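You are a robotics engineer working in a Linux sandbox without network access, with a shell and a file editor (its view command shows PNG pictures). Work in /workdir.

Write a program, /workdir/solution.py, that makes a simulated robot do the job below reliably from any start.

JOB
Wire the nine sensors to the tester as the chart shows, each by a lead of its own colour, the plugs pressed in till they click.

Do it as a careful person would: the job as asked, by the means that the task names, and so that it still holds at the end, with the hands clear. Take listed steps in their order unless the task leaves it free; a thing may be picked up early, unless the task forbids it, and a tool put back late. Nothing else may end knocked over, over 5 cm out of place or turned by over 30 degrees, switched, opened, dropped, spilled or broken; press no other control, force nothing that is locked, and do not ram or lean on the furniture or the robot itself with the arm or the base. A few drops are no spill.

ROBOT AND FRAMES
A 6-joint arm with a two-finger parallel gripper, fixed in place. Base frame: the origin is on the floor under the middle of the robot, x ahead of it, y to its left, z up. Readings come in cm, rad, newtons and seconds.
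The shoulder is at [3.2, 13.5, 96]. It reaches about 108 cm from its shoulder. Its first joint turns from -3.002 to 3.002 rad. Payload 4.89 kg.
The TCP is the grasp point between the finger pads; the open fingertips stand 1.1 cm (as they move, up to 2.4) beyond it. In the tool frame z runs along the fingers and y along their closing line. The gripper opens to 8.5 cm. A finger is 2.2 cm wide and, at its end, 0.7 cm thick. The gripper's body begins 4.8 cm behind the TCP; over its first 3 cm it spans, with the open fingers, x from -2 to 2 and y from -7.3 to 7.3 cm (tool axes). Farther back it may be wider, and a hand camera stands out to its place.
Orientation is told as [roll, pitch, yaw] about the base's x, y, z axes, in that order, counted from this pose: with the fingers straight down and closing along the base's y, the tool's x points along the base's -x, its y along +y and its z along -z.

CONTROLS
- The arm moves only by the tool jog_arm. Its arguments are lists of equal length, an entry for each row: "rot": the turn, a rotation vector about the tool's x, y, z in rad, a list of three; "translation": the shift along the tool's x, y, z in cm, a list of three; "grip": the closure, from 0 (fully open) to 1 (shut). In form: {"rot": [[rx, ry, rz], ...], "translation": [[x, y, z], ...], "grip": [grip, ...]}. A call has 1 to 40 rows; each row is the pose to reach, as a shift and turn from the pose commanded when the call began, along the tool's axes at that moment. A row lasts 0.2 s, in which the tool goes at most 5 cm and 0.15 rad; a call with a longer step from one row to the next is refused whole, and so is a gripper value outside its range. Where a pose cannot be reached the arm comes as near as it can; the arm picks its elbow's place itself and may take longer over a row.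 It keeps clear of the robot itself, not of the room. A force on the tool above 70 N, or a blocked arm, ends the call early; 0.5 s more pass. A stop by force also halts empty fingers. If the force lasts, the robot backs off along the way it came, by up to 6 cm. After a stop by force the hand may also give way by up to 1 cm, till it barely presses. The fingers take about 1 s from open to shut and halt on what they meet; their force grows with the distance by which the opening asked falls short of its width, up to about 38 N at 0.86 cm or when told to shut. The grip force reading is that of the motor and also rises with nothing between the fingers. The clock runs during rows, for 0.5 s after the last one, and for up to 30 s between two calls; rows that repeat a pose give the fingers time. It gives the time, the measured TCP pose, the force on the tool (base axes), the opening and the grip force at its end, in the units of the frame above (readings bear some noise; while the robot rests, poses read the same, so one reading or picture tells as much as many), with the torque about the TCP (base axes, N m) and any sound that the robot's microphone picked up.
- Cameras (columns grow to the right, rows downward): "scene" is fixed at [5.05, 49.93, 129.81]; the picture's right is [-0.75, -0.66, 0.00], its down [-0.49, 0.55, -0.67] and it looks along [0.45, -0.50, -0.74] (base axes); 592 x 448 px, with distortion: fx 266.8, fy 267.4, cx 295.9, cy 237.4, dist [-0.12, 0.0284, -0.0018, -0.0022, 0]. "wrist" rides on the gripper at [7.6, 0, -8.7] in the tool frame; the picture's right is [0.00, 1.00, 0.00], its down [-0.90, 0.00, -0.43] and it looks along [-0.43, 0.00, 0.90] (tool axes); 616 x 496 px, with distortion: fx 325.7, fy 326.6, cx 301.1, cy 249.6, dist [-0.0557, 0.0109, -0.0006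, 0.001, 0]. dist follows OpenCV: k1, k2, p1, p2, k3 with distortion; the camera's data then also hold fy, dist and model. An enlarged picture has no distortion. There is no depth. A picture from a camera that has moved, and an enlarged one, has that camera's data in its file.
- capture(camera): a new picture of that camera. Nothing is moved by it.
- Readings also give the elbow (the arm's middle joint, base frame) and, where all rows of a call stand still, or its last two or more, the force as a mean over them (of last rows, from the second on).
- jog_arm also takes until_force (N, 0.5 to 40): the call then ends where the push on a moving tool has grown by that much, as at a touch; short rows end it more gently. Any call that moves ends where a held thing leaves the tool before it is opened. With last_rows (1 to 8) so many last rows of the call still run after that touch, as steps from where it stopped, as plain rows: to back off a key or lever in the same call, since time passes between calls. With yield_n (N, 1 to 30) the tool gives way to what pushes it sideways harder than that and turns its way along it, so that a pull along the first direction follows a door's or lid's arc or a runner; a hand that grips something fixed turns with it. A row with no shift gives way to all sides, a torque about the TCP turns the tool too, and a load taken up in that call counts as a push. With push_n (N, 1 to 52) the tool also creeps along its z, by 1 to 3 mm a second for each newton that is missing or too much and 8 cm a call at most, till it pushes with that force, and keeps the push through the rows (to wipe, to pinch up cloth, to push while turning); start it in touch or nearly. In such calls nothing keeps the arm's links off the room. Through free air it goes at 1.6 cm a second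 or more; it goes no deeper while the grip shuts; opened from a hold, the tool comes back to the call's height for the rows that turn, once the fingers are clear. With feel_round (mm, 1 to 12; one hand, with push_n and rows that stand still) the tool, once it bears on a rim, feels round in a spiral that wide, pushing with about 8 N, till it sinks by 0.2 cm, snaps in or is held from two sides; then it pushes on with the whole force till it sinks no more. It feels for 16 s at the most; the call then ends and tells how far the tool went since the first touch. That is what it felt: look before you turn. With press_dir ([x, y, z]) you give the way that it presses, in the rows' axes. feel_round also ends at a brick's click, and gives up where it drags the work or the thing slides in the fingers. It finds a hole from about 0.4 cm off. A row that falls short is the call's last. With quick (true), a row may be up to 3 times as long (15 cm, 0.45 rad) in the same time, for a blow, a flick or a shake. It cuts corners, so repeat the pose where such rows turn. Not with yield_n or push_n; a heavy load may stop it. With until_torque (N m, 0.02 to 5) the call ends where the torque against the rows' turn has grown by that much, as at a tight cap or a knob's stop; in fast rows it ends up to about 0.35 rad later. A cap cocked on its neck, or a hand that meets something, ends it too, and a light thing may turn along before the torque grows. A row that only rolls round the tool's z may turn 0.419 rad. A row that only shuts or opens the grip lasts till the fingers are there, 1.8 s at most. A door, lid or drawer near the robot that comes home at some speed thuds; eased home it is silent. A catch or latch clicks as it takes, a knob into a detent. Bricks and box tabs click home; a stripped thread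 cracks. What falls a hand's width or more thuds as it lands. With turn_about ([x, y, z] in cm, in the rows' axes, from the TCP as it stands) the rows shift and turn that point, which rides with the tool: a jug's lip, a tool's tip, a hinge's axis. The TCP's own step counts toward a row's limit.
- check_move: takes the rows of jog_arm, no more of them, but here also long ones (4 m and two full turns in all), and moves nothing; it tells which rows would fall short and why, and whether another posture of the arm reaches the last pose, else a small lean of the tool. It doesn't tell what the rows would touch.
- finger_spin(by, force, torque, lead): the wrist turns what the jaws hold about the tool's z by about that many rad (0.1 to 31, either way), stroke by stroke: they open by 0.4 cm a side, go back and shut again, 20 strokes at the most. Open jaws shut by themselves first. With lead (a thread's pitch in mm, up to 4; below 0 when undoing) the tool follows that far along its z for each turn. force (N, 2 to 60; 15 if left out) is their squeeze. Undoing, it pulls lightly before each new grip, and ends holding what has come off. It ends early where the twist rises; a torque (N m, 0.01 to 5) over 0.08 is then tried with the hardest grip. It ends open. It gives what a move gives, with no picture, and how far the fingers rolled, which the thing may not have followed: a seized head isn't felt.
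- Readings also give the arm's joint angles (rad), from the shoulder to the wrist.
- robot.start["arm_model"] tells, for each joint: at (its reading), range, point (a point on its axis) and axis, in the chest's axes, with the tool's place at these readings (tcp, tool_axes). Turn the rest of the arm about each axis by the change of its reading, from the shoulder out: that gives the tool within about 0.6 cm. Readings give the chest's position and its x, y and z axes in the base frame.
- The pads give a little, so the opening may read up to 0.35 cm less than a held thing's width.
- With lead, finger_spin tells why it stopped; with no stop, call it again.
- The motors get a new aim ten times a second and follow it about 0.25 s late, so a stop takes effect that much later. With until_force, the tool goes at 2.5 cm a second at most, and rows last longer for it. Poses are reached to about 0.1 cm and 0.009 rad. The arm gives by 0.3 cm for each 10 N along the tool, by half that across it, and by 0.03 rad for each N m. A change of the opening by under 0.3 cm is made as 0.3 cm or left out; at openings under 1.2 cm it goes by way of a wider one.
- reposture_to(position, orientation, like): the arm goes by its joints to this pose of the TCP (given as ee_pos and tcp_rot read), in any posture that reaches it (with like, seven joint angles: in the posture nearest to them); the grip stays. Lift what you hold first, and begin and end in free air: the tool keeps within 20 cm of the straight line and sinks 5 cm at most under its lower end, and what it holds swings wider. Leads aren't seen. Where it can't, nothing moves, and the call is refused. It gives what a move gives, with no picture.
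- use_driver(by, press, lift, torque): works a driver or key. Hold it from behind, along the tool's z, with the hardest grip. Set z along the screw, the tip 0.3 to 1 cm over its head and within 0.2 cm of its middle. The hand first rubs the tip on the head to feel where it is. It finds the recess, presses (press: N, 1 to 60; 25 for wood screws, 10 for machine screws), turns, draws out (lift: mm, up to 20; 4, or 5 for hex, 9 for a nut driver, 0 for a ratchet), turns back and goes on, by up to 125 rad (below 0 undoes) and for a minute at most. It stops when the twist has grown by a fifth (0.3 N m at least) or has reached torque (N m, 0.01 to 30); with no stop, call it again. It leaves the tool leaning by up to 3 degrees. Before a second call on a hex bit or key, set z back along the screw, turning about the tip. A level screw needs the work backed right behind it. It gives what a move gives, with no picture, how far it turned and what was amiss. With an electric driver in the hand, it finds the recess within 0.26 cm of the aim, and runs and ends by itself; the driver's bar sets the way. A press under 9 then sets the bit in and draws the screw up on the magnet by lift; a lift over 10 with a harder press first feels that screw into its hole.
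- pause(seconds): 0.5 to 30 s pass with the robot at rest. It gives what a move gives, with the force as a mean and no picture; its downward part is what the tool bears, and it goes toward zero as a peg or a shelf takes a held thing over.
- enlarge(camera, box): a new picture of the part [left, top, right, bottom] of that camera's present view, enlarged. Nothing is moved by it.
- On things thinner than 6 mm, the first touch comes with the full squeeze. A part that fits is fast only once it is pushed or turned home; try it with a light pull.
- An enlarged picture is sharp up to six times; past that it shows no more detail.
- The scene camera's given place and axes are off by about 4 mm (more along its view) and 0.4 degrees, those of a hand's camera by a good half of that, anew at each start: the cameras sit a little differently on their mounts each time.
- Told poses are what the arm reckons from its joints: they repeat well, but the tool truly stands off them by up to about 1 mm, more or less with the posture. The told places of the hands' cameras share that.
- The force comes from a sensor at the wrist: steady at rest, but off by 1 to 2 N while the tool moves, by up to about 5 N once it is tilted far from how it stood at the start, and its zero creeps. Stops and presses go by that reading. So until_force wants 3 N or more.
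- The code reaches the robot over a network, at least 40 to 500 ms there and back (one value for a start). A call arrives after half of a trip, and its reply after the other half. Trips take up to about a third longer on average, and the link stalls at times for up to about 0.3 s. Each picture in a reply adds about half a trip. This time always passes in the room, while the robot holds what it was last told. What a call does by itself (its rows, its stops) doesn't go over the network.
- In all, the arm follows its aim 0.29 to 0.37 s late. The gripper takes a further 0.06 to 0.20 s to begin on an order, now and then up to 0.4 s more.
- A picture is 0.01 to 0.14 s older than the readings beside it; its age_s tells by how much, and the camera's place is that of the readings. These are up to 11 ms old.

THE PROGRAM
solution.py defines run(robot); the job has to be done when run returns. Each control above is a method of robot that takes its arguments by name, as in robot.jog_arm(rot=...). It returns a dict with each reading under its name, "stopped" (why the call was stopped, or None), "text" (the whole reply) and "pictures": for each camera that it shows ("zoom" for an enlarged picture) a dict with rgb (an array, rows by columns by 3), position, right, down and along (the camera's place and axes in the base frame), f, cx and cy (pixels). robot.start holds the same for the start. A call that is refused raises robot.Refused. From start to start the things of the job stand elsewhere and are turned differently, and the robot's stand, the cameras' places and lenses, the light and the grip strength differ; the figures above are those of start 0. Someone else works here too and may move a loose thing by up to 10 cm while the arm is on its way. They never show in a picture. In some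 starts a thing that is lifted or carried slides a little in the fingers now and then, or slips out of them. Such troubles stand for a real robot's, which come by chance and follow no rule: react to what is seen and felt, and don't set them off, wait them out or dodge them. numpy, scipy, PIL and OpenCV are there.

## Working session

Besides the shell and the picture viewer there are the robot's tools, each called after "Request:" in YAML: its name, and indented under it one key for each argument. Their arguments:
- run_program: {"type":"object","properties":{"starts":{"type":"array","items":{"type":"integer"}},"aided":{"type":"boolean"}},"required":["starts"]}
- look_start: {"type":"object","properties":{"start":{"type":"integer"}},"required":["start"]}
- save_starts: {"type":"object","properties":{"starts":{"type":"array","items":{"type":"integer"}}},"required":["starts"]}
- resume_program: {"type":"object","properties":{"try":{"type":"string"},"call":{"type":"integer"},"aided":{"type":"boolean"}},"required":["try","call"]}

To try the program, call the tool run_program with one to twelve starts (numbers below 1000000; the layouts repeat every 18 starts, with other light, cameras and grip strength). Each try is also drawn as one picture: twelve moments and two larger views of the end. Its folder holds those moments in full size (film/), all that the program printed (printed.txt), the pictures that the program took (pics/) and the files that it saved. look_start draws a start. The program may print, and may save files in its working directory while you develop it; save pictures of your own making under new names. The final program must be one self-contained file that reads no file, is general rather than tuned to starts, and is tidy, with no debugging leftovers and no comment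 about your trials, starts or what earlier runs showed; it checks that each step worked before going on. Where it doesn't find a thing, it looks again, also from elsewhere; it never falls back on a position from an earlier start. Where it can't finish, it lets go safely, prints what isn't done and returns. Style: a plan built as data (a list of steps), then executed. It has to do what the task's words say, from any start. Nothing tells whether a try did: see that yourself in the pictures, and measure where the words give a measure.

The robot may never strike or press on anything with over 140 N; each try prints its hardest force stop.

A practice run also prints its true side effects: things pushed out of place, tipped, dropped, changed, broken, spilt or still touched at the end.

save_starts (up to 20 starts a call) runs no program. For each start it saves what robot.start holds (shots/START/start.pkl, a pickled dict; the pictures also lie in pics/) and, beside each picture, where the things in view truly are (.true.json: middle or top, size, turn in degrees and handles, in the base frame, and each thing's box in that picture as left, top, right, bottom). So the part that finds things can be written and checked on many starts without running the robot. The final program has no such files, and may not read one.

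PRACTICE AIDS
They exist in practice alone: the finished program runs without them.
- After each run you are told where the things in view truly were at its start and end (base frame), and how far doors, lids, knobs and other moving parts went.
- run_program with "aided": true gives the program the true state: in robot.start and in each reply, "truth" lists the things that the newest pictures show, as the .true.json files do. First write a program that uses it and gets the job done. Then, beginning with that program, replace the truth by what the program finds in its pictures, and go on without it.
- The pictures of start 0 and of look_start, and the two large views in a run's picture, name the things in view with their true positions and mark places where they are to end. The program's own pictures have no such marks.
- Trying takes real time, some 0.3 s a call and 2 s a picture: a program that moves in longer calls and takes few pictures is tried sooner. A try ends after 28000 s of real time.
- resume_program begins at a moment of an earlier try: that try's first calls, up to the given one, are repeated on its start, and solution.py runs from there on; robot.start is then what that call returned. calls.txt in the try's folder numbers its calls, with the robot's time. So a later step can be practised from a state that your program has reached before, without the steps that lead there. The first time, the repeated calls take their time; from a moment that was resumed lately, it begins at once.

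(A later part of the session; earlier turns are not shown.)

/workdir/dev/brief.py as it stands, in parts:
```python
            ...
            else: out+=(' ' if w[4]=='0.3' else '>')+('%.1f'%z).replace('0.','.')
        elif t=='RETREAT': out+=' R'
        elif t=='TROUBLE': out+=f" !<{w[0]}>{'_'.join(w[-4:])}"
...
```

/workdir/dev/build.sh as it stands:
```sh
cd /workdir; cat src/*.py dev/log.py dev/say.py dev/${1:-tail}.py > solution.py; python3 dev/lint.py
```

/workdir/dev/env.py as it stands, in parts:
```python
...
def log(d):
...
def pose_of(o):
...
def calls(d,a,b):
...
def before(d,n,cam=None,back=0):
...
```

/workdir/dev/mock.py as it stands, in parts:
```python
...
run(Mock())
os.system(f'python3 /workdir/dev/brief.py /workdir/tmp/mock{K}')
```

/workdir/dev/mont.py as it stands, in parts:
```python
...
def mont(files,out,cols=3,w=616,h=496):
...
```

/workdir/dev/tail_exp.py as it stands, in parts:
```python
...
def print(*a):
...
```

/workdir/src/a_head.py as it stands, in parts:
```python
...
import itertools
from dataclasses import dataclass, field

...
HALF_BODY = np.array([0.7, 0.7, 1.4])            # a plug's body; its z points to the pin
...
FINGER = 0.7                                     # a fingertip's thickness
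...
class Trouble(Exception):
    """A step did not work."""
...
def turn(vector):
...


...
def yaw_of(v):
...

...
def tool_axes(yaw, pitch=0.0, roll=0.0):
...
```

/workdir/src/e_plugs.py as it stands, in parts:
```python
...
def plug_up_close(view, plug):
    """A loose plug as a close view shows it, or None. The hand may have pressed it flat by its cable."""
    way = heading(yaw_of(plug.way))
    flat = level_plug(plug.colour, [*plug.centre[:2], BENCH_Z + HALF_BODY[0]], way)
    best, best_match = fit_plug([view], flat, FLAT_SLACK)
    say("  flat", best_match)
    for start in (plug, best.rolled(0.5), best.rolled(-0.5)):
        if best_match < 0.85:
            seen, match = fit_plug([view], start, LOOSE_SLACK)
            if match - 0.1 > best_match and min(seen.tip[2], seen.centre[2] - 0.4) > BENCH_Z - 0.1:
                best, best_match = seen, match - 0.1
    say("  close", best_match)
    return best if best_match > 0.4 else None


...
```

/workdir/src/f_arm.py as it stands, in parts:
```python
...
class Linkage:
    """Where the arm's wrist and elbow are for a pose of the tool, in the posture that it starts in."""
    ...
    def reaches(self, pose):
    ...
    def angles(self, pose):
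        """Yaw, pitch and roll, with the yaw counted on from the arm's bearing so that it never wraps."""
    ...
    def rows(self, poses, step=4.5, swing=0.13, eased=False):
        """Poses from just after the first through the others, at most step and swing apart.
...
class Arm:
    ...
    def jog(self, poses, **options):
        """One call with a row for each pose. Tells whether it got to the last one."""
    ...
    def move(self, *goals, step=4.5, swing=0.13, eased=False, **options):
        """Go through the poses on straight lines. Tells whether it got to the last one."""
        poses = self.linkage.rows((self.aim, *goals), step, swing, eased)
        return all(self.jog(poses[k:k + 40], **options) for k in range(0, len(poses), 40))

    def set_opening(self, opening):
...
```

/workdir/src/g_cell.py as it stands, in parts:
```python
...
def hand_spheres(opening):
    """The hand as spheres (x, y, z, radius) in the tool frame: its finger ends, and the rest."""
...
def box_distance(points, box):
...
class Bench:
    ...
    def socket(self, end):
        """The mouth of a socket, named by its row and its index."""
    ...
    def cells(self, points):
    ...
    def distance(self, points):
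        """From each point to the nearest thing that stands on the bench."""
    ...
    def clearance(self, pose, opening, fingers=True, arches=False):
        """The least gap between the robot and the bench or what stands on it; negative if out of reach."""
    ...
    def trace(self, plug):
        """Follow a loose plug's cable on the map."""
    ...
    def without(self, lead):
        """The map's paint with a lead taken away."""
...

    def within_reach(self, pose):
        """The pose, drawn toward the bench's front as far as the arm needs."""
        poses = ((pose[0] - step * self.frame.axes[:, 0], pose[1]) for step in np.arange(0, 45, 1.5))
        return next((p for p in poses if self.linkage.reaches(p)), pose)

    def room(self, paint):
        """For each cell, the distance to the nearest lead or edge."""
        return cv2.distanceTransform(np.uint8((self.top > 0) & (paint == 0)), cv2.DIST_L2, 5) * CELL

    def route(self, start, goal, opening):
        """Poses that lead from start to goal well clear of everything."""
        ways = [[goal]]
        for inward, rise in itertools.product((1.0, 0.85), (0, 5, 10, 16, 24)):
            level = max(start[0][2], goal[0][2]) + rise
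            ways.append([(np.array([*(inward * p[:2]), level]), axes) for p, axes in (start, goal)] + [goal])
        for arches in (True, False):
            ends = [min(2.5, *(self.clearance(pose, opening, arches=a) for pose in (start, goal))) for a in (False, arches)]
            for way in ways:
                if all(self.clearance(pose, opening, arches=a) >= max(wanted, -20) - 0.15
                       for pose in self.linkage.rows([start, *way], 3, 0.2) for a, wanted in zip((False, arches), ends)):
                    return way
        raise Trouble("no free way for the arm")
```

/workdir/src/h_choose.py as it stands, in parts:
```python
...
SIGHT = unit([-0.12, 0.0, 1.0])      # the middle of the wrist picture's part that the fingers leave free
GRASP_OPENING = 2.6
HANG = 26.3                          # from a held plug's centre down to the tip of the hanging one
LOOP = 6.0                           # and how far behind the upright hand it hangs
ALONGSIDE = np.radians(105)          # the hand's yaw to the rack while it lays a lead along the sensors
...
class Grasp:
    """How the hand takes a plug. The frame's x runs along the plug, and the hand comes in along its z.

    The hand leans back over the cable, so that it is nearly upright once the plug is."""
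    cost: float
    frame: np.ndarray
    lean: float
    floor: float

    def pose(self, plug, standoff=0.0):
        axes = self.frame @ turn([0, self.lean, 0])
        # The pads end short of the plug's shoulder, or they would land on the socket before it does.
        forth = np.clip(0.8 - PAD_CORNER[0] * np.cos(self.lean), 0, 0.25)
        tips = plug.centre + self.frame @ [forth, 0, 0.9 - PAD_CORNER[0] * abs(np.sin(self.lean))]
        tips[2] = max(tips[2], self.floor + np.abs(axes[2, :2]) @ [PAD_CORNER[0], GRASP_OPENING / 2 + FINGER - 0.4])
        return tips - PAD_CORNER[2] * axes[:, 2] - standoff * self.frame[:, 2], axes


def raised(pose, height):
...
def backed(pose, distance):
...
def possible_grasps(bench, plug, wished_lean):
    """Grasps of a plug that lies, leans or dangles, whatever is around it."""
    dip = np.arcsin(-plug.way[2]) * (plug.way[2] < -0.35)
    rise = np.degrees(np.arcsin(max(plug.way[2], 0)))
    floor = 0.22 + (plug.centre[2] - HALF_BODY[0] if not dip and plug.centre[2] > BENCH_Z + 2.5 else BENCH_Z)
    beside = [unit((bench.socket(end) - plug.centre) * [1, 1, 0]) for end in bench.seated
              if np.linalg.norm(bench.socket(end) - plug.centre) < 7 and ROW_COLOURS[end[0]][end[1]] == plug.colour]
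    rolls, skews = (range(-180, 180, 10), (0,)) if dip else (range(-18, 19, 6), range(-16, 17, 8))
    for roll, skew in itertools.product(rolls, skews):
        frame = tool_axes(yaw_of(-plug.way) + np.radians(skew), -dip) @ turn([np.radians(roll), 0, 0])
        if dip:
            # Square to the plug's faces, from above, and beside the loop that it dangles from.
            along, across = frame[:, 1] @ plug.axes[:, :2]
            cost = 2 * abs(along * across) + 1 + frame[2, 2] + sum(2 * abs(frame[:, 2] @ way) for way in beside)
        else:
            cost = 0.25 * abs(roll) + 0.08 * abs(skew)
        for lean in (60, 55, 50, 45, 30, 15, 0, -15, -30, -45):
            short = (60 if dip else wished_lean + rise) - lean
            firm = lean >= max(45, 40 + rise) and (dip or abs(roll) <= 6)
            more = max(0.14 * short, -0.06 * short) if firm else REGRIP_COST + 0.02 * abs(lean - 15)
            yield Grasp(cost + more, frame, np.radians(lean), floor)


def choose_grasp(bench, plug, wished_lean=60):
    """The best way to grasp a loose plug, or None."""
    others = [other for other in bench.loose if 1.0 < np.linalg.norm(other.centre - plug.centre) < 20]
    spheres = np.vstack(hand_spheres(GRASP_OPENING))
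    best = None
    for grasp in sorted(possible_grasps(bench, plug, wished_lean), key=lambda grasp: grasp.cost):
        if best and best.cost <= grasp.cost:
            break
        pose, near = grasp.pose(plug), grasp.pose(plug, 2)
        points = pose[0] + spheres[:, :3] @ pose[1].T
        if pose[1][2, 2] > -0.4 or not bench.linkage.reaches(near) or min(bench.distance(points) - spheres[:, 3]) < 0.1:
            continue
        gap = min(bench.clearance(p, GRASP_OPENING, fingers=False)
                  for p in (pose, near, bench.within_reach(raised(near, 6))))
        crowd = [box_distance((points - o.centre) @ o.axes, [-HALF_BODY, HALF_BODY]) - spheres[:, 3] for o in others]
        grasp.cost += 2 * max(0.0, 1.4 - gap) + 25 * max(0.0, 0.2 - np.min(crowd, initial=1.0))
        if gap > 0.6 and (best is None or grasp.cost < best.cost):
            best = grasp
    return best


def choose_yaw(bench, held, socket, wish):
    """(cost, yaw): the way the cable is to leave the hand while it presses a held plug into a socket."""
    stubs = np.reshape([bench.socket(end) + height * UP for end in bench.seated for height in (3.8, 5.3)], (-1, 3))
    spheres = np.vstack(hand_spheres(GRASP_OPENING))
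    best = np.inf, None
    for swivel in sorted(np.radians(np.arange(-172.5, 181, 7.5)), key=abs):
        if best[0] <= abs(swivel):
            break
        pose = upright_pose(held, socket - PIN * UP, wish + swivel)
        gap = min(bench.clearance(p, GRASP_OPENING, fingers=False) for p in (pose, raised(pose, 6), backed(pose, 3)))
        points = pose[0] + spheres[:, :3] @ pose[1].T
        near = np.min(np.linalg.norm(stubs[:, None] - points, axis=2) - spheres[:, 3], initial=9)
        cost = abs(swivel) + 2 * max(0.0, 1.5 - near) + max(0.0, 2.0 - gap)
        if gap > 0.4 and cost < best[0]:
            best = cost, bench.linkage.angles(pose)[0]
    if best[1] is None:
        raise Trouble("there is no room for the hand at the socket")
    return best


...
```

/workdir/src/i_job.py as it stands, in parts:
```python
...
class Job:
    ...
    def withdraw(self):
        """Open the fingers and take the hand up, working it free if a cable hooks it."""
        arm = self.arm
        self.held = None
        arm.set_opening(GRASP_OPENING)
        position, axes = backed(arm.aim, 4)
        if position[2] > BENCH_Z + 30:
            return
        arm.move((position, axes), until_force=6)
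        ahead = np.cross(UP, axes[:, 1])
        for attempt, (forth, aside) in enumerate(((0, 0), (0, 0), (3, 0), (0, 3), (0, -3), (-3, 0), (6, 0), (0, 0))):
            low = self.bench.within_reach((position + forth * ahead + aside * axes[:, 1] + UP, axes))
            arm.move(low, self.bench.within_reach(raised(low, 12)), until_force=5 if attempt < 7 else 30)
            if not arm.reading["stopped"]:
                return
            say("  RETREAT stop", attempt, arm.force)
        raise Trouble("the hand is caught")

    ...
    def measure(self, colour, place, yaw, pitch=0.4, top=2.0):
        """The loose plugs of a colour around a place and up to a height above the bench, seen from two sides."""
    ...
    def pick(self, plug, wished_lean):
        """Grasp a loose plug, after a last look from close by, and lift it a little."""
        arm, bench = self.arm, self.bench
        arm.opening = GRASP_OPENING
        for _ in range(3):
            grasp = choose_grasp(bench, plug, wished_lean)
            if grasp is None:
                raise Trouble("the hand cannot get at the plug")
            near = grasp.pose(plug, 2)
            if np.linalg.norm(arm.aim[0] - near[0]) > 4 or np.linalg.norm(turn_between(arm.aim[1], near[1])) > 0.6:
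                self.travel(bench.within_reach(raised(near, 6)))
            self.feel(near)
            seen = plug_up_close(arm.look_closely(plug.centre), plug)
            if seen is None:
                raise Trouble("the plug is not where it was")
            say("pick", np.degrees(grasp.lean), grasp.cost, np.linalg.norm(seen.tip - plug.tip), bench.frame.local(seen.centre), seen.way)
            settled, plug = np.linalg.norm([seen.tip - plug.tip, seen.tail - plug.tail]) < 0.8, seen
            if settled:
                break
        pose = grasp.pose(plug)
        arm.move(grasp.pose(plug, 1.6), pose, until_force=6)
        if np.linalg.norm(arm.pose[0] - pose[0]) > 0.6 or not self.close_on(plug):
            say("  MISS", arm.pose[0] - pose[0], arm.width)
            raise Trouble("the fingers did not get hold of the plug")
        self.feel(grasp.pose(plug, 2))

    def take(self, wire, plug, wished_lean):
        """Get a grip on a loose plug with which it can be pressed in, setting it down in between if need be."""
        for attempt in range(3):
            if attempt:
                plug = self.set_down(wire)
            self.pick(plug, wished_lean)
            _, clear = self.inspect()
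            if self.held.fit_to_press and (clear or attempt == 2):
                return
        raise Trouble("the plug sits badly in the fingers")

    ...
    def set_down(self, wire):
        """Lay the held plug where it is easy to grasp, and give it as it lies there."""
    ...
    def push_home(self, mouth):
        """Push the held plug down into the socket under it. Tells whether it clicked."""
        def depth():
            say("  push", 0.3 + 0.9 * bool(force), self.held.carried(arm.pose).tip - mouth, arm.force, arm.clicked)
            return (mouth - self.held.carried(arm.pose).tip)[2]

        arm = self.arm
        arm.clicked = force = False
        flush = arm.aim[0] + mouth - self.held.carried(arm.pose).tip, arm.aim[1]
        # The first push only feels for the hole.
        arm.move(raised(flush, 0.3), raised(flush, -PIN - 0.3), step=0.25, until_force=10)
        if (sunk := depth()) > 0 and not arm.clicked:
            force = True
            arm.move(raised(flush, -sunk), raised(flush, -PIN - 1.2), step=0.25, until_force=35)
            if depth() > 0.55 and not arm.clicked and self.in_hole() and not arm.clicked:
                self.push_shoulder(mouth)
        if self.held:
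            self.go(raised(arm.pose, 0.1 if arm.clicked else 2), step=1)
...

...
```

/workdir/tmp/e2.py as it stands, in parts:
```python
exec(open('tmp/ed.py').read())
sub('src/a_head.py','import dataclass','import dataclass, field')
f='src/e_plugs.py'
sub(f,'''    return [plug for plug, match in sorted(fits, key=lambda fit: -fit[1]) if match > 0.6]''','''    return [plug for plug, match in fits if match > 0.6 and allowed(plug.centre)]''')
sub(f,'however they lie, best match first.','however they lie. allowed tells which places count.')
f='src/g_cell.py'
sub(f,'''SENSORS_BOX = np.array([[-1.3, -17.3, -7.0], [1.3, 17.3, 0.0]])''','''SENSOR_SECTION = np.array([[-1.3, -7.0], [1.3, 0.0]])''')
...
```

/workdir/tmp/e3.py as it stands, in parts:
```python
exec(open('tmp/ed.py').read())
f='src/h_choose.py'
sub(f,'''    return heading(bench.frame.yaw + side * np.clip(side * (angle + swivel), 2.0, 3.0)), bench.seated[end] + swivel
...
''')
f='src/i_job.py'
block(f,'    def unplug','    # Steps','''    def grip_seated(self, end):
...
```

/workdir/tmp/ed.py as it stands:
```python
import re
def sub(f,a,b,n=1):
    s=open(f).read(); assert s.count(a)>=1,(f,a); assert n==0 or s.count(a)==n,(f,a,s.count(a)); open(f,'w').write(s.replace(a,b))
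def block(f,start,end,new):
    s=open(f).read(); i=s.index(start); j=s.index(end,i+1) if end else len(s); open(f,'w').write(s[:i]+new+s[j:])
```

```bash
cd /workdir && cat > tmp/e4.py <<'E'
exec(open('tmp/ed.py').read())
f='src/g_cell.py'
block(f,'    def within_reach','    def room','''    def within_reach(self, pose):
        """The pose, drawn toward the bench's front as far as the arm needs, or else set more upright."""
        yaw, pitch, roll = self.linkage.angles(pose)
        poses = ((pose[0] - step * self.frame.axes[:, 0], axes)
                 for axes in (pose[1], tool_axes(yaw, 0.8 * pitch, 0.8 * roll)) for step in np.arange(0, 45, 1.5))
        return next((p for p in poses if self.linkage.reaches(p)), pose)

''')
block(f,'    def route',None,'''    def route(self, start, goal, opening):
        """Poses that lead from start to goal well clear of everything."""
        def free(way, arches):
            poses = self.linkage.rows([start, start, *way], 3, 0.2)
            poses = [pose for pose in poses[:-1][:4] if self.linkage.reaches(pose)] + poses[min(4, len(poses) - 1):]
            wanted = min(2.5, *(self.clearance(poses[k], opening, arches=arches) for k in (0, -1)))
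            return all(self.clearance(pose, opening, arches=arches) > max(wanted, -20) - 0.15 for pose in poses)

        ways = [[goal]]
        for upright, inward, rise in itertools.product((False, True), (1.0, 0.85), (0, 5, 10, 16, 24)):
            level = max(start[0][2], goal[0][2]) + rise
            ways.append([(np.array([*(inward * pose[0][:2]), level]),
                          tool_axes(self.linkage.angles(pose)[0]) if upright else pose[1])
                         for pose in (start, goal)] + [goal])
        for arches, way in itertools.product((True, False), ways):
            if free(way, False) and (not arches or free(way, True)):
                return way
        raise Trouble("no free way for the arm")


''')
f='src/i_job.py'
sub(f,'''        position, axes = backed(arm.aim, 4)
''','''        position, axes = next(filter(arm.linkage.reaches, (backed(arm.aim, way) for way in (4, 3, 2))), arm.aim)
''')
E
python3 tmp/e4.py; sh dev/build.sh tail_exp && (python3 dev/mock.py 10 0.3 2 & python3 dev/mock.py 17 0.1 3; wait) 2>&1 | cut -c1-400 | tail -14
```

```text
[39] 5-F c1: P60 <51>STOP [ 4.02 -7.49 -6.49] x [70.9 -7.58 86.01] [ -0. -30. 105.] !<51>is_in_the_way R
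[70] 5-F c1: P60 R P60 -1.3>-1.3 <104>HOLE -7.04 !<109>slid_in_the_fingers
[129] 5-F c1: P60 <141>STOP [10.41 -3.83 10.68] x [70.9 -4.35 86.01] [ 0. -30. -105.] !<141>is_in_the_way !<143>out_of_the_fingers
[150] 5-F c-1: <152>STOP [-1.55 -4.3 4.89] x [ 63.51 -30.83 78.37] [ 0. 60. -87.] !<152>is_in_the_way
[158] 5-F c-1: <160>STOP [1.29 0.91 4.77] x [ 59.85 -15.43 78.37] [ 0. 60. -88.] !<160>is_in_the_way
[166] 5-F c-1: !<169>not_where_it_was
[175] 5-F c-1: P60 -1.3* y105/132 M<201>(20 -0 t-20) P50 y114 -1.3>-1.3 <217>HOLE 9.48
[230] 3-G c1: !<233>not_where_it_was
[239] 3-G c1: !<242>not_where_it_was
[248] 3-G c-1: !<251>not_where_it_was
[257] 3-G c1: P60 !<275>not_where_it_was <279>CLEAR -99.0 [-12. -1. 11.] [105. 57. 0.]
[283] 3-G c1: !<286>not_where_it_was
[292] 3-G c-1: !<295>not_where_it_was
[301] 3-G c1: P60 -1.3>-1.3 <319>HOLE -11.96 -1.3* y-105/-116 <340>UNJOINED [ -8.99 -10.43 -5.88] M<340>(20 -0 t-20) !<343>not_where_it_was M<357>(2 4 t64 d73 r-0) P60/c3 y123 -1.3* <379>PULL -6.0 None <380>PULL 5.91 None <381>PULL -4.83 None <382>PULL -1.2 None <383>PULL 5.13 None <384>PULL -5.19 None <385>PULL -2.97 None <386>PULL -4.08 None <387>PULL -3.61 None  end ['387', '0', '5']
```

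Request:
run_program:
  starts: [9,10,2,14]
  aided: true

```text
start 9: the program ran to its end; ended at 777 s after 335 calls; force stops 0; side effects: pt lead2 a is still touched; picture: runs/017_start9/film.png
truly, at the start (base frame, cm): red lead middle [63.5, 19.4, 74.3]; red plug middle [62.9, 9.8, 74.7], turned 69.0 degrees; red plug middle [66.3, 11.9, 74.7], turned -119.0 degrees; yellow lead middle [60.6, 34.3, 74.3]; yellow plug middle [57.9, 25.2, 74.7], turned -107.0 degrees; yellow plug middle [61.9, 24.9, 74.7], turned 174.0 degrees; blue lead middle [67.7, -29.3, 74.6]; blue plug middle [63.4, -22.2, 74.7], turned -117.0 degrees; blue plug middle [67.2, -21.0, 74.7], turned -31.0 degrees; red lead middle [78.0, 34.4, 74.3]; red plug middle [78.0, 25.0, 74.7], turned -79.0 degrees; red plug middle [81.9, 25.8, 74.7], turned -43.0 degrees; yellow lead middle [66.4, -18.3, 75.0]; yellow plug middle [62.5, -14.3, 74.7], turned 179.0 degrees; yellow plug middle [66.4, -13.6, 74.7], turned -145.0 degrees; blue lead middle [76.8, -44.1, 74.3]
truly, at the end (base frame, cm): red lead middle [63.5, 19.4, 74.3]; red plug middle [62.9, 9.8, 74.7], turned 69.0 degrees; red plug middle [66.3, 11.9, 74.7], turned -119.0 degrees; yellow lead middle [60.6, 34.3, 74.3]; yellow plug middle [57.9, 25.2, 74.7], turned -107.0 degrees; yellow plug middle [61.9, 24.9, 74.7], turned 174.0 degrees; blue lead middle [78.4, -7.2, 84.9]; blue plug middle [75.5, 1.9, 83.4], turned -103.0 degrees; blue plug middle [86.0, -14.1, 82.5], turned 25.0 degrees; red lead middle [78.0, 34.4, 74.3]; red plug middle [78.0, 25.0, 74.7], turned -79.0 degrees; red plug middle [81.9, 25.8, 74.7], turned -43.0 degrees; yellow lead middle [80.4, -6.8, 84.8]; yellow plug middle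 [75.5, -6.0, 82.1], turned -150.0 degrees; yellow plug middle [86.0, -10.1, 82.5], turned 17.0 degrees; blue lead middle [76.8, -44.1, 74.3]

start 10: the program ran to its end; ended at 608 s after 233 calls; force stops 0; side effects: pt lead2 a is still touched; picture: runs/017_start10/film.png
truly, at the start (base frame, cm): red lead middle [60.9, 19.4, 74.3]; red plug middle [61.0, 9.9, 74.7], turned -79.0 degrees; red plug middle [64.9, 10.8, 74.7], turned -42.0 degrees; yellow lead middle [54.6, 22.1, 74.3]; yellow plug middle [53.3, 12.7, 74.7], turned -87.0 degrees; yellow plug middle [57.3, 13.0, 74.7], turned -51.0 degrees; blue lead middle [57.9, -30.3, 74.5]; blue plug middle [59.2, -20.8, 74.7], turned 141.0 degrees; blue plug middle [62.8, -22.5, 74.7], turned -27.0 degrees; red lead middle [75.7, 29.5, 74.3]; red plug middle [69.9, 22.0, 74.7], turned -117.0 degrees; red plug middle [73.5, 20.3, 74.7], turned -81.0 degrees; yellow lead middle [56.6, -19.4, 74.5]; yellow plug middle [55.8, -13.9, 74.7], turned 60.0 degrees; yellow plug middle [59.8, -13.7, 74.7], turned -22.0 degrees; blue lead middle [74.1, -41.7, 74.3]
truly, at the end (base frame, cm): red lead middle [60.9, 19.4, 74.3]; red plug middle [61.0, 9.9, 74.7], turned -79.0 degrees; red plug middle [64.9, 10.8, 74.7], turned -42.0 degrees; yellow lead middle [54.6, 22.1, 74.3]; yellow plug middle [53.3, 12.7, 74.7], turned -87.0 degrees; yellow plug middle [57.3, 13.0, 74.7], turned -51.0 degrees; blue lead middle [75.3, -6.5, 90.1]; blue plug middle [70.5, 2.0, 83.4], turned -105.0 degrees; blue plug middle [80.9, -13.9, 82.5], turned -79.0 degrees; red lead middle [75.7, 29.5, 74.3]; red plug middle [69.9, 22.0, 74.7], turned -117.0 degrees; red plug middle [73.5, 20.3, 74.7],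 turned -81.0 degrees; yellow lead middle [75.8, -8.3, 87.3]; yellow plug middle [70.5, -6.0, 82.1], turned 145.0 degrees; yellow plug middle [80.9, -10.0, 82.5], turned -52.0 degrees; blue lead middle [74.1, -41.7, 74.3]

start 2: the program ran to its end; ended at 406 s after 159 calls; force stops 0; side effects: pt lead4 a is still touched; pt lead2 is still touched; picture: runs/017_start2/film.png
truly, at the start (base frame, cm): red lead middle [59.9, 26.1, 74.5]; red plug middle [59.0, 16.2, 74.7], turned 164.0 degrees; red plug middle [62.3, 17.7, 74.7], turned -98.0 degrees; yellow lead middle [50.6, 15.0, 74.3]; yellow plug middle [49.2, 5.7, 74.7], turned -88.0 degrees; yellow plug middle [53.2, 5.9, 74.7], turned -52.0 degrees; blue lead middle [49.7, -37.7, 74.3]; blue plug middle [48.4, -28.3, 74.7], turned -91.0 degrees; blue plug middle [52.4, -28.5, 74.7], turned -26.0 degrees; red lead middle [63.7, 24.9, 75.7]; red plug middle [67.5, 16.3, 74.7], turned -155.0 degrees; red plug middle [68.9, 17.5, 74.9], turned -142.0 degrees; yellow lead middle [51.2, -15.5, 74.3]; yellow plug middle [50.3, -6.1, 74.7], turned -93.0 degrees; yellow plug middle [54.2, -6.6, 74.7], turned -28.0 degrees; blue lead middle [68.1, -46.0, 74.4]
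truly, at the end (base frame, cm): red lead middle [59.9, 26.1, 74.5]; red plug middle [59.0, 16.2, 74.7], turned 164.0 degrees; red plug middle [62.3, 17.7, 74.7], turned -98.0 degrees; yellow lead middle [50.6, 15.0, 74.3]; yellow plug middle [49.2, 5.7, 74.7], turned -88.0 degrees; yellow plug middle [53.2, 5.9, 74.7], turned -52.0 degrees; blue lead middle [69.0, -12.8, 86.9]; blue plug middle [65.6, -3.0, 82.1], turned -104.0 degrees; blue plug middle [76.0, -19.0, 82.5], turned 36.0 degrees; red lead middle [63.7, 24.9, 75.7]; red plug middle [67.5, 16.3, 74.7], turned -155.0 degrees; red plug middle [68.9, 17.5, 74.9], turned -142.0 degrees; yellow lead middle [73.5, -14.7, 86.2]; yellow plug middle [65.5, -11.0, 83.4], turned -104.0 degrees; yellow plug middle [76.1, -15.0, 82.5], turned -147.0 degrees; blue lead middle [68.1, -46.0, 74.4]

start 14: the program ran to its end; ended at 453 s after 215 calls; force stops 0; side effects: pt lead0 a is still touched; picture: runs/017_start14/film.png
truly, at the start (base frame, cm): red lead middle [53.4, 19.0, 74.3]; red plug middle [48.9, 10.5, 74.7], turned 73.0 degrees; red plug middle [52.8, 9.8, 74.7], turned 6.0 degrees; yellow lead middle [48.0, 33.6, 74.3]; yellow plug middle [48.2, 24.2, 74.7], turned -78.0 degrees; yellow plug middle [52.1, 25.1, 74.7], turned -109.0 degrees; blue lead middle [51.7, -41.6, 74.3]; blue plug middle [49.4, -32.4, 74.7], turned -59.0 degrees; blue plug middle [53.4, -32.3, 74.7], turned 12.0 degrees; red lead middle [72.9, 30.7, 74.5]; red plug middle [66.0, 24.5, 74.7], turned -45.0 degrees; red plug middle [69.4, 21.8, 74.7], turned -15.0 degrees; yellow lead middle [55.8, -7.4, 74.3]; yellow plug middle [55.0, 2.1, 74.7], turned -94.0 degrees; yellow plug middle [58.9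, 1.6, 74.7], turned -29.0 degrees; blue lead middle [70.3, -41.1, 74.3]
truly, at the end (base frame, cm): red lead middle [70.7, -5.7, 89.9]; red plug middle [65.5, -14.1, 83.3], turned -75.0 degrees; red plug middle [76.0, 2.0, 82.5], turned -123.0 degrees; yellow lead middle [48.0, 33.6, 74.3]; yellow plug middle [48.2, 24.2, 74.7], turned -78.0 degrees; yellow plug middle [52.1, 25.1, 74.7], turned 7.0 degrees; blue lead middle [51.7, -41.6, 74.3]; blue plug middle [49.4, -32.4, 74.7], turned -59.0 degrees; blue plug middle [53.4, -32.3, 74.7], turned 12.0 degrees; red lead middle [72.9, 30.7, 74.5]; red plug middle [66.0, 24.5, 74.7], turned -45.0 degrees; red plug middle [69.4, 21.8, 74.7], turned -15.0 degrees; yellow lead middle [67.8, -1.2, 88.0]; yellow plug middle [65.5, 6.0, 82.1], turned -105.0 degrees; yellow plug middle [76.0, -2.1, 82.5], turned 145.0 degrees; blue lead middle [70.3, -41.1, 74.3]
```

```bash
cd /workdir && python3 - <<'E'
s=open('dev/brief.py').read()
s=s.replace("        elif t=='RETREAT'","""        elif t=='HOLE': out+=' H%.0f'%float(w[4])
        elif t=='PULL': out+=' pull%.0f'%float(w[4])
        elif t=='SHOULDER':
            a=[x.split() for x in re.findall(r'\\[([-\\d\\.e ]+)\\]',l)]; out+=' S(w%.1f z%.1f F%.0f)'%(float(w[4]),float(a[0][2]),float(a[1][2]))+'*'*('True' in l)
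        elif t=='RETREAT'""")
open('dev/brief.py','w').write(s)
E
python3 dev/brief.py runs/017_*
```

```text
== runs/017_start10 <18>ORDER [4, 2, 7, 1, 8, 6, 5, 0, 3]
[18] 5-F c1C: P60 h60 -.6>-.6 H10 S(w0.7 z-0.0 F30)* y-150/-124 M<52>(2 0 t99 d58 r-8) <56>UNPLUGGED h62 -.6>-.7 H8 S(w0.7 z-0.1 F30)* y145/-172 M<84>(3 -1 t115 d69 r-4) P60/c3/m0.6,0.9 h58 y129 -.6>-.6 H10 S(w0.7 z0.1 F28)*
[116] 3-G c1: P60 h60 -.5>-.6 H9 S(w0.7 z-0.0 F27)* y-105/-124 M<150>(21 -2 t7 d27 r-1) P60 P15/c5 h21 P50/m0.6,0.6 P50/m0.5,0.6 P50/m0.6,0.6 h- P50/m0.6,0.6 <185>MISS [ 0.01 -0.08 0.45] 0.0 !<185>hold_of_the_plug M<195>(18 -1 t25 d26 r-2) P45/c2 h43 y101 -.7>-.7 H9 S(w0.6 z-0.0 F27)* pull-3 pull-9 pull-13 pull-15 pull-16 pull1 pull-0 pull-1 pull-1  end ['233', '608', '925']
== runs/017_start14 <18>ORDER [1, 6, 7, 4, 2, 0, 8, 5, 3]
[18] 2-D c1: P60 h59 -.6>-.7 H10 S(w0.7 z-0.0 F31)* y-105/-124 M<52>(22 -1 t-15) P50 h52 y143 -.5>-.6 H6 S(w0.7 z0.0 F33)*
[82] 7-C c-1: P60 h58 -.6>-.6 H9 S(w0.8 z-0.1 F30)* y105/124 M<116>(21 -2 t8 d27 r0) P60 P45/c4/m0.5,0.9 <122>MISS [-0.1 0.01 0.6 ] 2.6 !<122>hold_of_the_plug M<132>(19 -4 t10 d20 r1) P0/c5 h18 !<147>not_where_it_was M<157>(19 -0 t19 d15 r-3) P45/c4 h53 y-123 -.5>-.5 h53 -.5>-.5 h53 -.2>-.6 H9 S(w0.6 z0.1 F32)* pull-3 pull-6 pull-13 pull-16 pull-16 pull-16 pull-0 pull0 pull-0  end ['215', '453', '748']
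== runs/017_start2 <18>ORDER [2, 4, 7, 8, 5, 1, 6, 0, 3]
[18] 3-G c1: P60 h59 -.7>-.7 H10 S(w0.7 z-0.1 F28)* y-105/-116 M<52>(21 -1 t-19) P50 h54 y123 <60>STOP [-3.1 2.4 -1.7] stopped in row 14: the force on the tool changed by as much [ 62.61 -14.02 98.44] [ -0. -36. 112.] !<60>is_in_the_way M<75>(19 3 t-43 d41 r-25) P60/m0.7,0.9 h58 y123 -.8>-.9 H11 S(w0.7 z0.0 F27)*
[105] 5-F c1: P60 h60 * y-105/-124 M<130>(22 -1 t-13) P50 h54 y-148 * pull-1 pull-4 pull-6 pull-2 pull-1 pull2 pull2 pull1 pull1  end ['159', '406', '724']
== runs/017_start9 <18>ORDER [1, 6, 7, 0, 3, 4, 2, 8, 5]
[18] 5-F c1C: P60 h56 h52 -.5>-.6 H7 S(w0.6 z0.0 F31)* y-150/-124 M<52>(4 2 t52 d64 r-17) P60/c3/m0.5,0.9 h62 y114 -.5>-.5 h61 -.5>-.5 h61 -.5>-.5 h61 -.2>-.2 h61 -.2>-.2 h61 -.2>-.2 !<118>plug_did_not_click R R M<135>(8 2 t104 d70 r1) P60/m0.6,0.9 h60 y107 -.6>-.6 H9 S(w0.7 z0.2 F30)*
[165] 3-G c1: P60 h59 -.5>-.5 h59 -.5>-.5 h59 -.5>-.5 h59 -.2>-.2 h59 -.1>-.2 h59 -.5>-.5 !<233>plug_did_not_click
[251] 3-G c-1: P60/m0.4,0.9 P60/m0.5,0.9 h76 -.5>-.5 h76 -.2>-.7 H11 S(w0.7 z0.0 F28)* y-105/-116 M<297>(18 6 t-2 d17 r8) P50/m0.7,0.8 h65 y116 -.7>-.7 H9 S(w0.6 z0.3 F30)* pull-2 pull-8 pull-12 pull-14 pull-14 pull1 pull0 pull0 pull0  end ['335', '776', '1310']
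```

```bash
cd /workdir
cat > tmp/a.py <<'E'
exec(open('dev/env.py').read())
d='runs/017_start10'; e='runs/017_start14'
fs=[before(d,150,'w',1),before(d,153,'z'),before(d,157,'z'),before(d,169,'z'),before(d,183,'z'),before(d,186,'s'),before(e,116,'w',1),before(e,119,'z'),before(e,122,'z'),before(e,123,'s'),before(e,147,'z'),before('runs/017_start2',61,'s')]
mont(fs,'tmp/m.png',4,480,384)
calls(e,117,122)
E
python3 tmp/a.py; awk '$1>=150 && $1<=200' runs/017_start10/say.txt | grep -v flat | grep -v close| cut -c1-150;  awk '$1>=116 && $1<=165' runs/017_start14/say.txt | grep -v flat | grep -v close| cut -c1-150
```

```text
117 13 None [55.07, 3.95, 85.02] [ 10.  32. -38.] [-0.7, 0.0, 0.3] 2.6  
118 2 7 [55.11, 3.87, 79.08] [ 10.  32. -38.] [-0.8, 0.2, 0.3] 2.6  
120 3 7 [56.28, 2.38, 78.89] [  9.  45. -55.] [-1.4, 1.0, 0.5] 2.6  
122 2 6 [56.66, 2.63, 77.45] [  9.  45. -55.] [-0.3, 0.6, 0.2] 2.6  stopped in row 2: the force on the tool changed by as much as was aske
 150   418   650   MATE along 21.31 front -2.06 turn 7.43 dip 27.33 roll -1.14
 153   426   660 pick 60.0 0.16 0.66 [-10.01 -10.67  -5.87] [-0.82 -0.57 -0.  ]
 155   428   666 pick 15.0 5.0 0.06 [-10.06 -10.66  -5.86] [-0.82 -0.57 -0.01]
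 159   434   678   held (array([0.11, 0.01, 2.18]), 21.4) 0.99 0.89
 167   455   711 pick 50.0 0.71 0.59 [-12.42  -9.65  -5.87] [-0.55 -0.84 -0.  ]
 169   457   716 pick 50.0 0.64 1.35 [-11.74 -10.32  -6.11] [-0.4  -0.91  0.04]
 171   459   721 pick 50.0 0.29 1.3 [-11.43 -10.73  -5.87] [-0.06 -1.   -0.  ]
 175   465   737   held None 0.85 0.45
 183   486   771 pick 50.0 0.71 0.07 [-11.97  -9.26  -5.87] [-0.56 -0.83 -0.  ]
 185   491   776   MISS [ 0.01 -0.08  0.45] 0.0
 185   491   776 TROUBLE the fingers did not get hold of the plug
 193   508   792   fits [(array([ 61.31, -13.2 ,  75.23]), np.float64(0.93))]
 195   511   795   MATE along 17.75 front -0.92 turn 24.53 dip 25.84 roll -1.8
 198   518   801 pick 45.0 2.27 0.1 [-9.17 -7.24 -5.32] [-0.78 -0.48 -0.41]
 116   260   423   MATE along 20.82 front -1.94 turn 8.29 dip 27.4 roll 0.3
 119   266   435 pick 60.0 0.46 0.53 [-9.69 10.05 -5.94] [-0.71  0.7   0.  ]
 121   268   441 pick 45.0 4.44 0.15 [-9.38 10.21 -5.72] [-0.78  0.62 -0.09]
 122   270   445   MISS [-0.1   0.01  0.6 ] 2.6
 122   270   445 TROUBLE the fingers did not get hold of the plug
 130   284   472   fits [(array([57.67,  3.8 , 75.13]), np.float64(0.99))]
 132   287   475   MATE along 19.15 front -3.52 turn 10.0 dip 20.19 roll 0.67
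 135   294   482 pick 0.0 5.3 0.31 [-7.86  9.94 -5.34] [-0.67  0.68 -0.3 ]
 139   298   488   held (array([-0.16,  0.05,  1.67]), 18.5) 0.98 0.84
 147   317   511 TROUBLE the plug is not where it was
 155   331   532   fits [(array([55.04,  1.97, 75.13]), np.float64(1.0))]
 157   334   536   MATE along 19.1 front -0.31 turn 18.99 dip 14.64 roll -3.27
 160   341   546 pick 45.0 4.16 0.09 [-10.41   8.03  -5.7 ] [-0.79  0.58 -0.22]
 164   346   560   held (array([-0.22,  0.03,  2.57]), 53.2) 0.99 0.98
 164   346   560   yaw -123.26 cost 0.0
```

View /workdir/tmp/m.png

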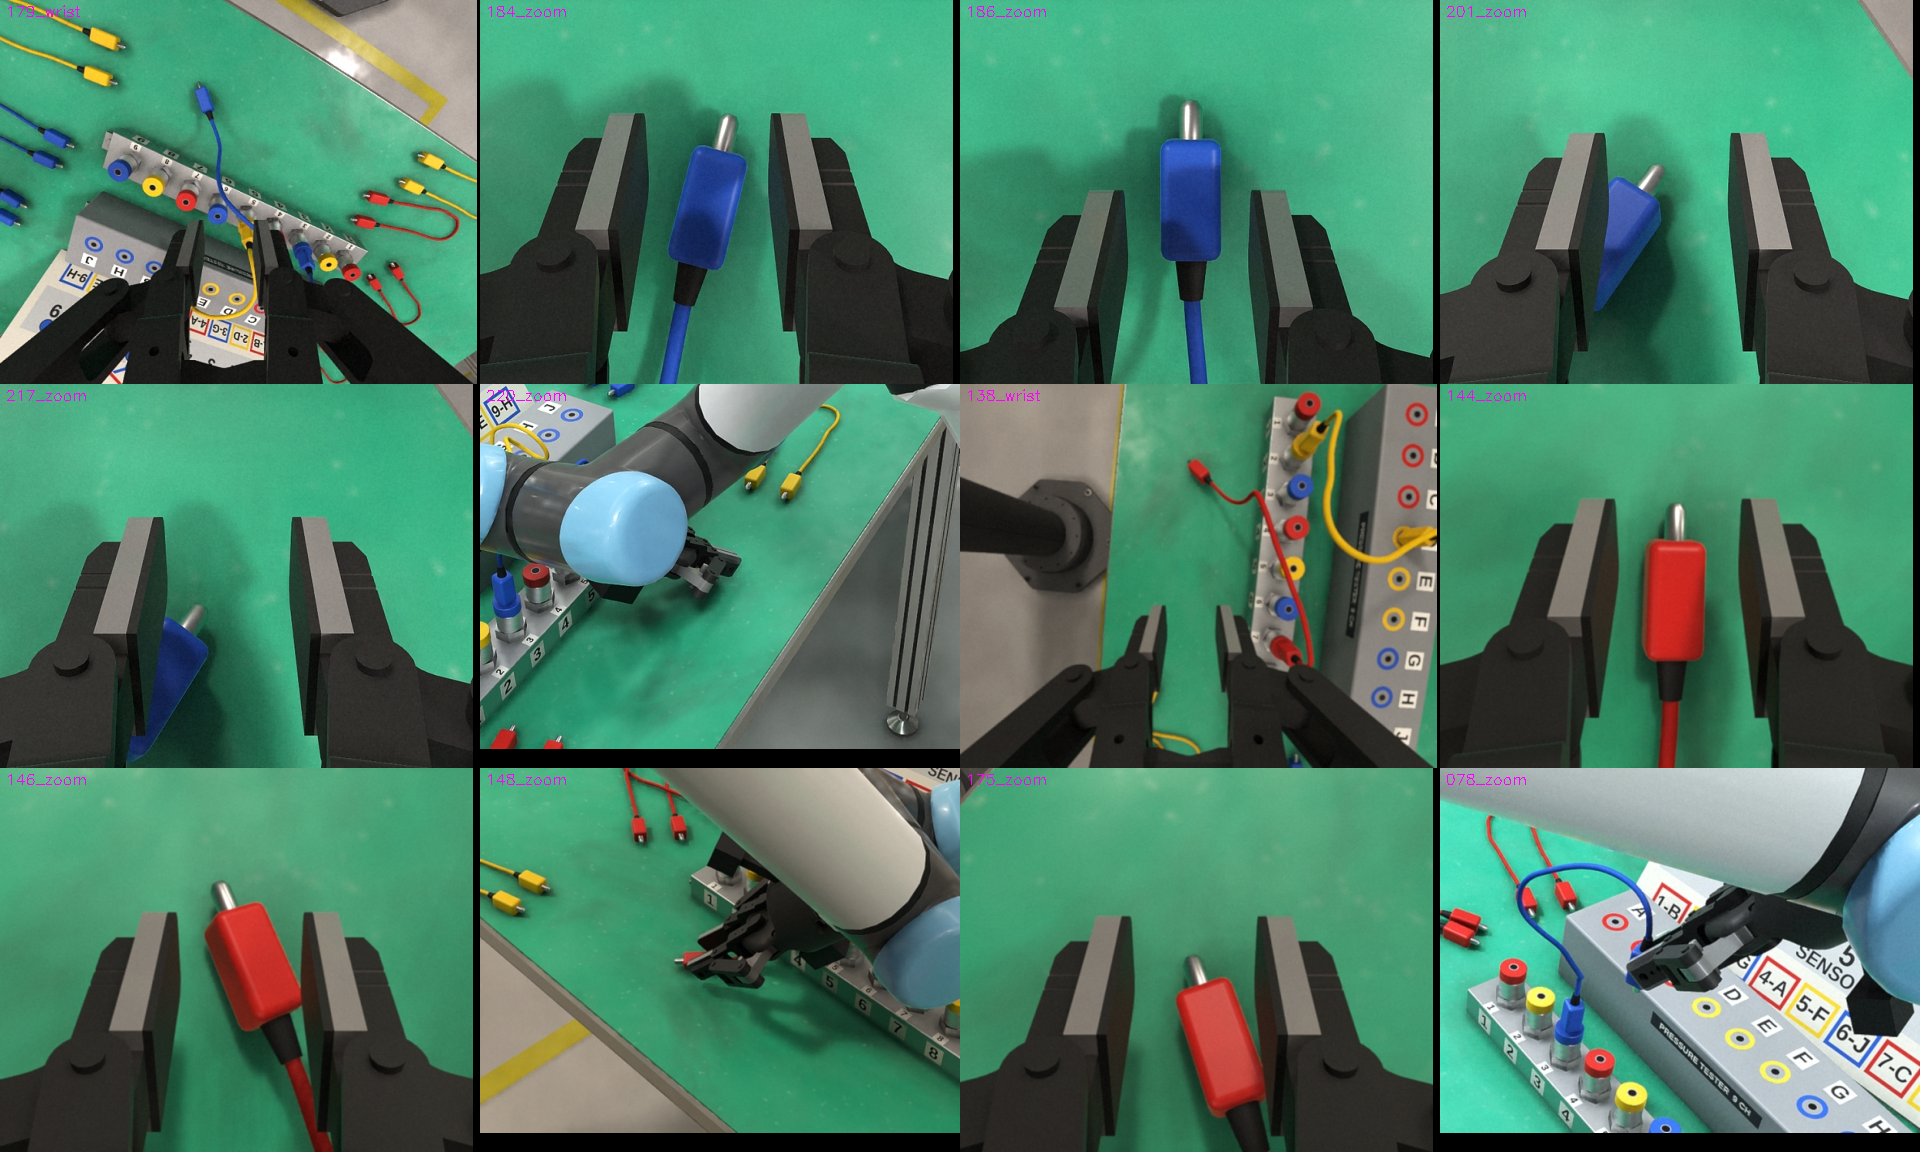

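```bash
cd /workdir && cat > tmp/a.py <<'E'
exec(open('dev/env.py').read())
d='runs/017_start2'
calls(d,56,64)
L=log(d); print(L[60][3]['text'][:900]); print(len(L[60][2]['rot']))
p,R=pose_of(L[58][3]); k=L[60][2]; lk=Linkage(L[0][3])
for r,t in list(zip(k['rot'],k['translation']))[::2]: q=(p+R@t,R@turn(r)); print(q[0],np.degrees(lk.angles(q)).round(),lk.reaches(q))
E
python3 tmp/a.py
```

```text
56 2 6 [56.87, -20.99, 76.61] [-1. 50. 98.] [2.2, 2.1, 3.2] 2.6  
57 1 None [56.87, -20.98, 76.62] [-1. 50. 98.] [2.0, 2.1, 2.9] 1.41  
58 1 7 [56.89, -20.96, 78.6] [-1. 50. 98.] [2.0, 2.5, 2.2] 1.41  
60 17 7 [62.61, -14.02, 98.44] [ -0. -36. 112.] [-3.1, 2.4, -1.7] 1.41  stopped in row 14: the force on the tool changed by as much as was ask
62 14 7 [54.61, -18.8, 79.57] [-1. 49. 55.] [-0.7, 3.5, 3.3] 1.41  
63 1 7 [54.53, -18.79, 76.82] [ 0. 49. 55.] [-1.0, 3.3, 3.6] 1.41  
64 1 None [54.52, -18.79, 76.83] [ 0. 49. 55.] [-0.8, 3.3, 3.7] 2.6  
clock: 160.1
ee_pos: [62.61, -14.02, 98.44]
tcp_rot: [-0.004, -0.628, 1.948]
ft_force: [-3.1, 2.4, -1.7]
moment: [-0.14, -0.34, -0.16]
width: 1.41
finger_force: 29.7
joint angles: [-0.614, 0.485, 0.0, 1.353, 1.295, 1.241, -2.655]
elbow: [22.59, -10.89, 133.59]
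joints allow a turn about the tool's z of: [5.585, -0.349]
chest position: [-0.0, -0.01, 96.0]
chest axes: [[1.0, 0.0, 0.0], [0.0, 1.0, 0.0], [0.0, 0.0, 1.0]]
stopped in row 14: the force on the tool changed by as much as was asked; the commanded pose now lies on the row's line, as far along as the tool got
17
[ 56.88 -20.97  80.6 ] [98. 50. -1.] True
[ 57.68 -19.74  83.58] [100.  35.  -1.] True
[ 58.47 -18.52  86.55] [102.  21.  -0.] True
[ 59.27 -17.29  89.53] [105.   7.  -0.] True
[ 60.07 -16.07  92.5 ] [107.  -7.  -0.] True
[ 60.87 -14.84  95.48] [109. -22.  -0.] True
[ 61.67 -13.61  98.46] [111. -36.  -1.] True
[ 69.22 -17.04  98.49] [117. -36.  -1.] True
[ 76.77 -20.46  98.52] [124. -36.  -1.] True
```

```bash
cd /workdir && cat > tmp/e5.py <<'E'
exec(open('tmp/ed.py').read())
f='src/f_arm.py'
sub(f,'''        return all(self.jog(poses[k:k + 40], **options) for k in range(0, len(poses), 40))
''','''        while poses:
            # Tilting shifts the force reading, so a call that stops on force may not tilt far.
            tilted = [axes[2] @ self.aim[1][2] < 0.8 and "until_force" in options for _, axes in poses[:40]]
            count = (tilted + [True]).index(True)
            if not self.jog(poses[:count], **options):
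                return False
            del poses[:count]
        return True
''')
f='src/h_choose.py'
sub(f,'''    floor: float

''','''    floor: float
    opening: float = GRASP_OPENING

''')
sub(f,'GRASP_OPENING / 2 + FINGER - 0.4','self.opening / 2 + FINGER - 0.4')
sub(f,'GRASP_OPENING = 2.6\n','GRASP_OPENING = 2.6\nWIDE_OPENING = 3.8\n')
sub(f,'short = (60 if dip else wished_lean + rise) - lean','short = wished_lean + (5 if dip else rise) - lean')
block(f,'def choose_grasp','def choose_yaw','''def grasp_risk(bench, plug, grasp):
    """What it costs that a grasp comes near other things; infinite if it cannot be made."""
    pose, near = grasp.pose(plug), grasp.pose(plug, 2)
    if pose[1][2, 2] > -0.4 or not bench.linkage.reaches(near):
        return np.inf
    spheres = np.vstack(hand_spheres(grasp.opening))
    points, radii = pose[0] + spheres[:, :3] @ pose[1].T, spheres[:, 3]
    if min(bench.distance(points) - radii) < 0.1:
        return np.inf
    gap = min(bench.clearance(p, grasp.opening, fingers=False)
              for p in (pose, near, bench.within_reach(raised(near, 6))))
    crowd = [box_distance((points - other.centre) @ other.axes, [-HALF_BODY, HALF_BODY]) - radii
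             for other in bench.loose if 1.0 < np.linalg.norm(other.centre - plug.centre) < 20]
    return 2 * max(0.0, 1.4 - gap) + 25 * max(0.0, 0.2 - np.min(crowd, initial=1.0)) if gap > 0.6 else np.inf


def choose_grasp(bench, plug, wished_lean=60):
    """The best way to grasp a loose plug, or None. The fingers open wide where there is room."""
    best, least = None, np.inf
    for grasp in sorted(possible_grasps(bench, plug, wished_lean), key=lambda grasp: grasp.cost):
        if grasp.cost < least and (cost := grasp.cost + grasp_risk(bench, plug, grasp)) < least:
            best, least = grasp, cost
    if best is None:
        return None
    wide = replace(best, opening=WIDE_OPENING)
    free = bench.room(bench.without(bench.trace(plug)))[bench.cells(plug.centre)] > 3.2
    return replace(wide if free and best.cost + grasp_risk(bench, plug, wide) < least + 0.3 else best, cost=least)


''')
sub('src/a_head.py','dataclass, field','dataclass, field, replace')
sub('src/e_plugs.py','best if best_match > 0.4 else','best if best_match > 0.62 else')
f='src/i_job.py'
sub(f,'''        arm.opening = GRASP_OPENING
        for _ in range(3):''','''        for _ in range(3):''')
sub(f,'''            near = grasp.pose(plug, 2)
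''','''            near, arm.opening = grasp.pose(plug, 2), grasp.opening
''')
sub(f,'if depth() > 0.55 and','if depth() > 0.45 and')
sub(f,'''                plug = self.set_down(wire)
''','''                laid = self.set_down(wire)
                plugs = self.measure(wire.colour, laid.centre, yaw_of(-laid.way))
                plug = min(plugs, key=lambda plug: np.linalg.norm(plug.centre - laid.centre), default=None)
                if plug is None or np.linalg.norm(plug.centre - laid.centre) > 3.5:
                    raise Trouble("the plug did not stay where it was laid")
''')
E
python3 tmp/e5.py; cat tmp/t2.py; sh dev/build.sh; time python3 tmp/t2.py 9
```

```text
exec(open('/workdir/dev/env.py').read())
for k in map(int,sys.argv[1:]):
    b=load_bench(f'runs/012_start{k}'); t=time.time(); order=choose_order(b); out=f'{k} {time.time()-t:.0f}s '
    for s in order:
        c,L=choose_lead(b,s)
        if L is None: out+=f' | {s+1} none'
        else:
            g=choose_grasp(b,L.plug); lc,lane=choose_lane(b,s,L); side=np.sign(lane@b.frame.axes[:,1])
            yc,y=choose_yaw(b,plug_in_hand('red',max(g.lean,0.87)),b.frame.socket(s),b.frame.yaw+side*ALONGSIDE)
            out+=f" | {s+1} c{c:.0f} L{np.degrees(g.lean):.0f} h{side*L.curl:.0f}{'C'*int(L.coiled)} y{side*np.degrees(y-b.frame.yaw):.0f}{'x'*int(side*(s-b.chart.wiring[s])<0)}"
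            b.take(L)
        b.seated|={('sensor',s):0,('tester',b.chart.wiring[s]):0}
    print(out)Traceback (most recent call last):
  File "/workdir/tmp/t2.py", line 8, in <module>
    g=choose_grasp(b,L.plug); lc,lane=choose_lane(b,s,L); side=np.sign(lane@b.frame.axes[:,1])
                              ^^^^^^^
ValueError: too many values to unpack (expected 2)

real	0m21.130s
user	0m21.234s
sys	0m0.087s
```

```bash
cd /workdir && cat > tmp/e6.py <<'E'
exec(open('tmp/ed.py').read())
f='src/h_choose.py'
block(f,'''    if best is None:
        return None
    wide''','def choose_yaw','''    return best and replace(best, cost=least)


def widened(bench, plug, grasp):
    """The grasp with the fingers opened wide, if there is room for that."""
    wide = replace(grasp, opening=WIDE_OPENING)
    free = bench.room(bench.without(bench.trace(plug)))[bench.cells(plug.centre)] > 3.2
    return wide if free and grasp_risk(bench, plug, wide) < grasp_risk(bench, plug, grasp) + 0.3 else grasp


''')
sub(f,' The fingers open wide where there is room.','')
sub('src/i_job.py','''            near, arm.opening =''','''            grasp = widened(bench, plug, grasp)
            near, arm.opening =''')
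sub('tmp/t2.py','lc,lane=','lc,lane,_=')
E
python3 tmp/e6.py; sh dev/build.sh; (python3 dev/mock.py 16 0.15 2 & python3 dev/mock.py 17 0 3; wait) 2>&1 | grep -E '!!|PRINT|CLEAR -' | cut -c1-300
```

```text
[408] 4-A c1: P60 -1.3 <424>CLEAR 0.23 [-0. 6. 2.] [-98. -30. 0.]* y-98/-116 M<435>(20 -0 t-20) P50 y-109 -1.3* D0 D0 <461>PRINT All nine sensors are wired.  end ['461', '0', '6']
[106] 3-G c1: P60 -1.3* y-105/-124 M<137>(2 3 t56 d73 r-0) P55/c2 <146>STOP [ -7.53 -15.29 -10.34] x [55.44 -6.13 79.66] [-2. 40. 30.] !<146>is_in_the_way <148>CLEAR -1.27 [-11. -2. -4.] [41. 49. 0.] <149>CLEAR -1.27 [-11. -2. -4.] [41. 49. 0.] <150>CLEAR -1.48 [-9. 0. -2.] [41. 49. 0.] <151>CLEAR -
[435] 6-J c-1: P60 -1.3* y90/124 M<474>(20 -0 t-20) !<477>not_where_it_was M<487>(20 -0 t-20) P50 <492>MISS [-0. -0. 0.] 0 !<492>hold_of_the_plug M<502>(20 -0 t-20) P50 <510>STOP [-8.69 2.56 5.18] x [54.51 5.8 79.64] [ 0. 49. -55.] !<510>is_in_the_way <514>CLEAR -0.22 [-9. 9. -1.] [-55. 49. 0.] <515
[744] 4-A c-1: P60 -1.3* y-90/-124 M<771>(20 -0 t-20) P50 y-131 -1.3* D13 D10 D9 D6 D5 D4 D3 D3 D3 D1 D1 D0 D13 D9 D7 D4 D2 D2 D2 D2 D1 D1 D1 D1 <839>RESEAT ('tester', 3) <848>PRINT All nine sensors are wired.  end ['848', '0', '15']
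```

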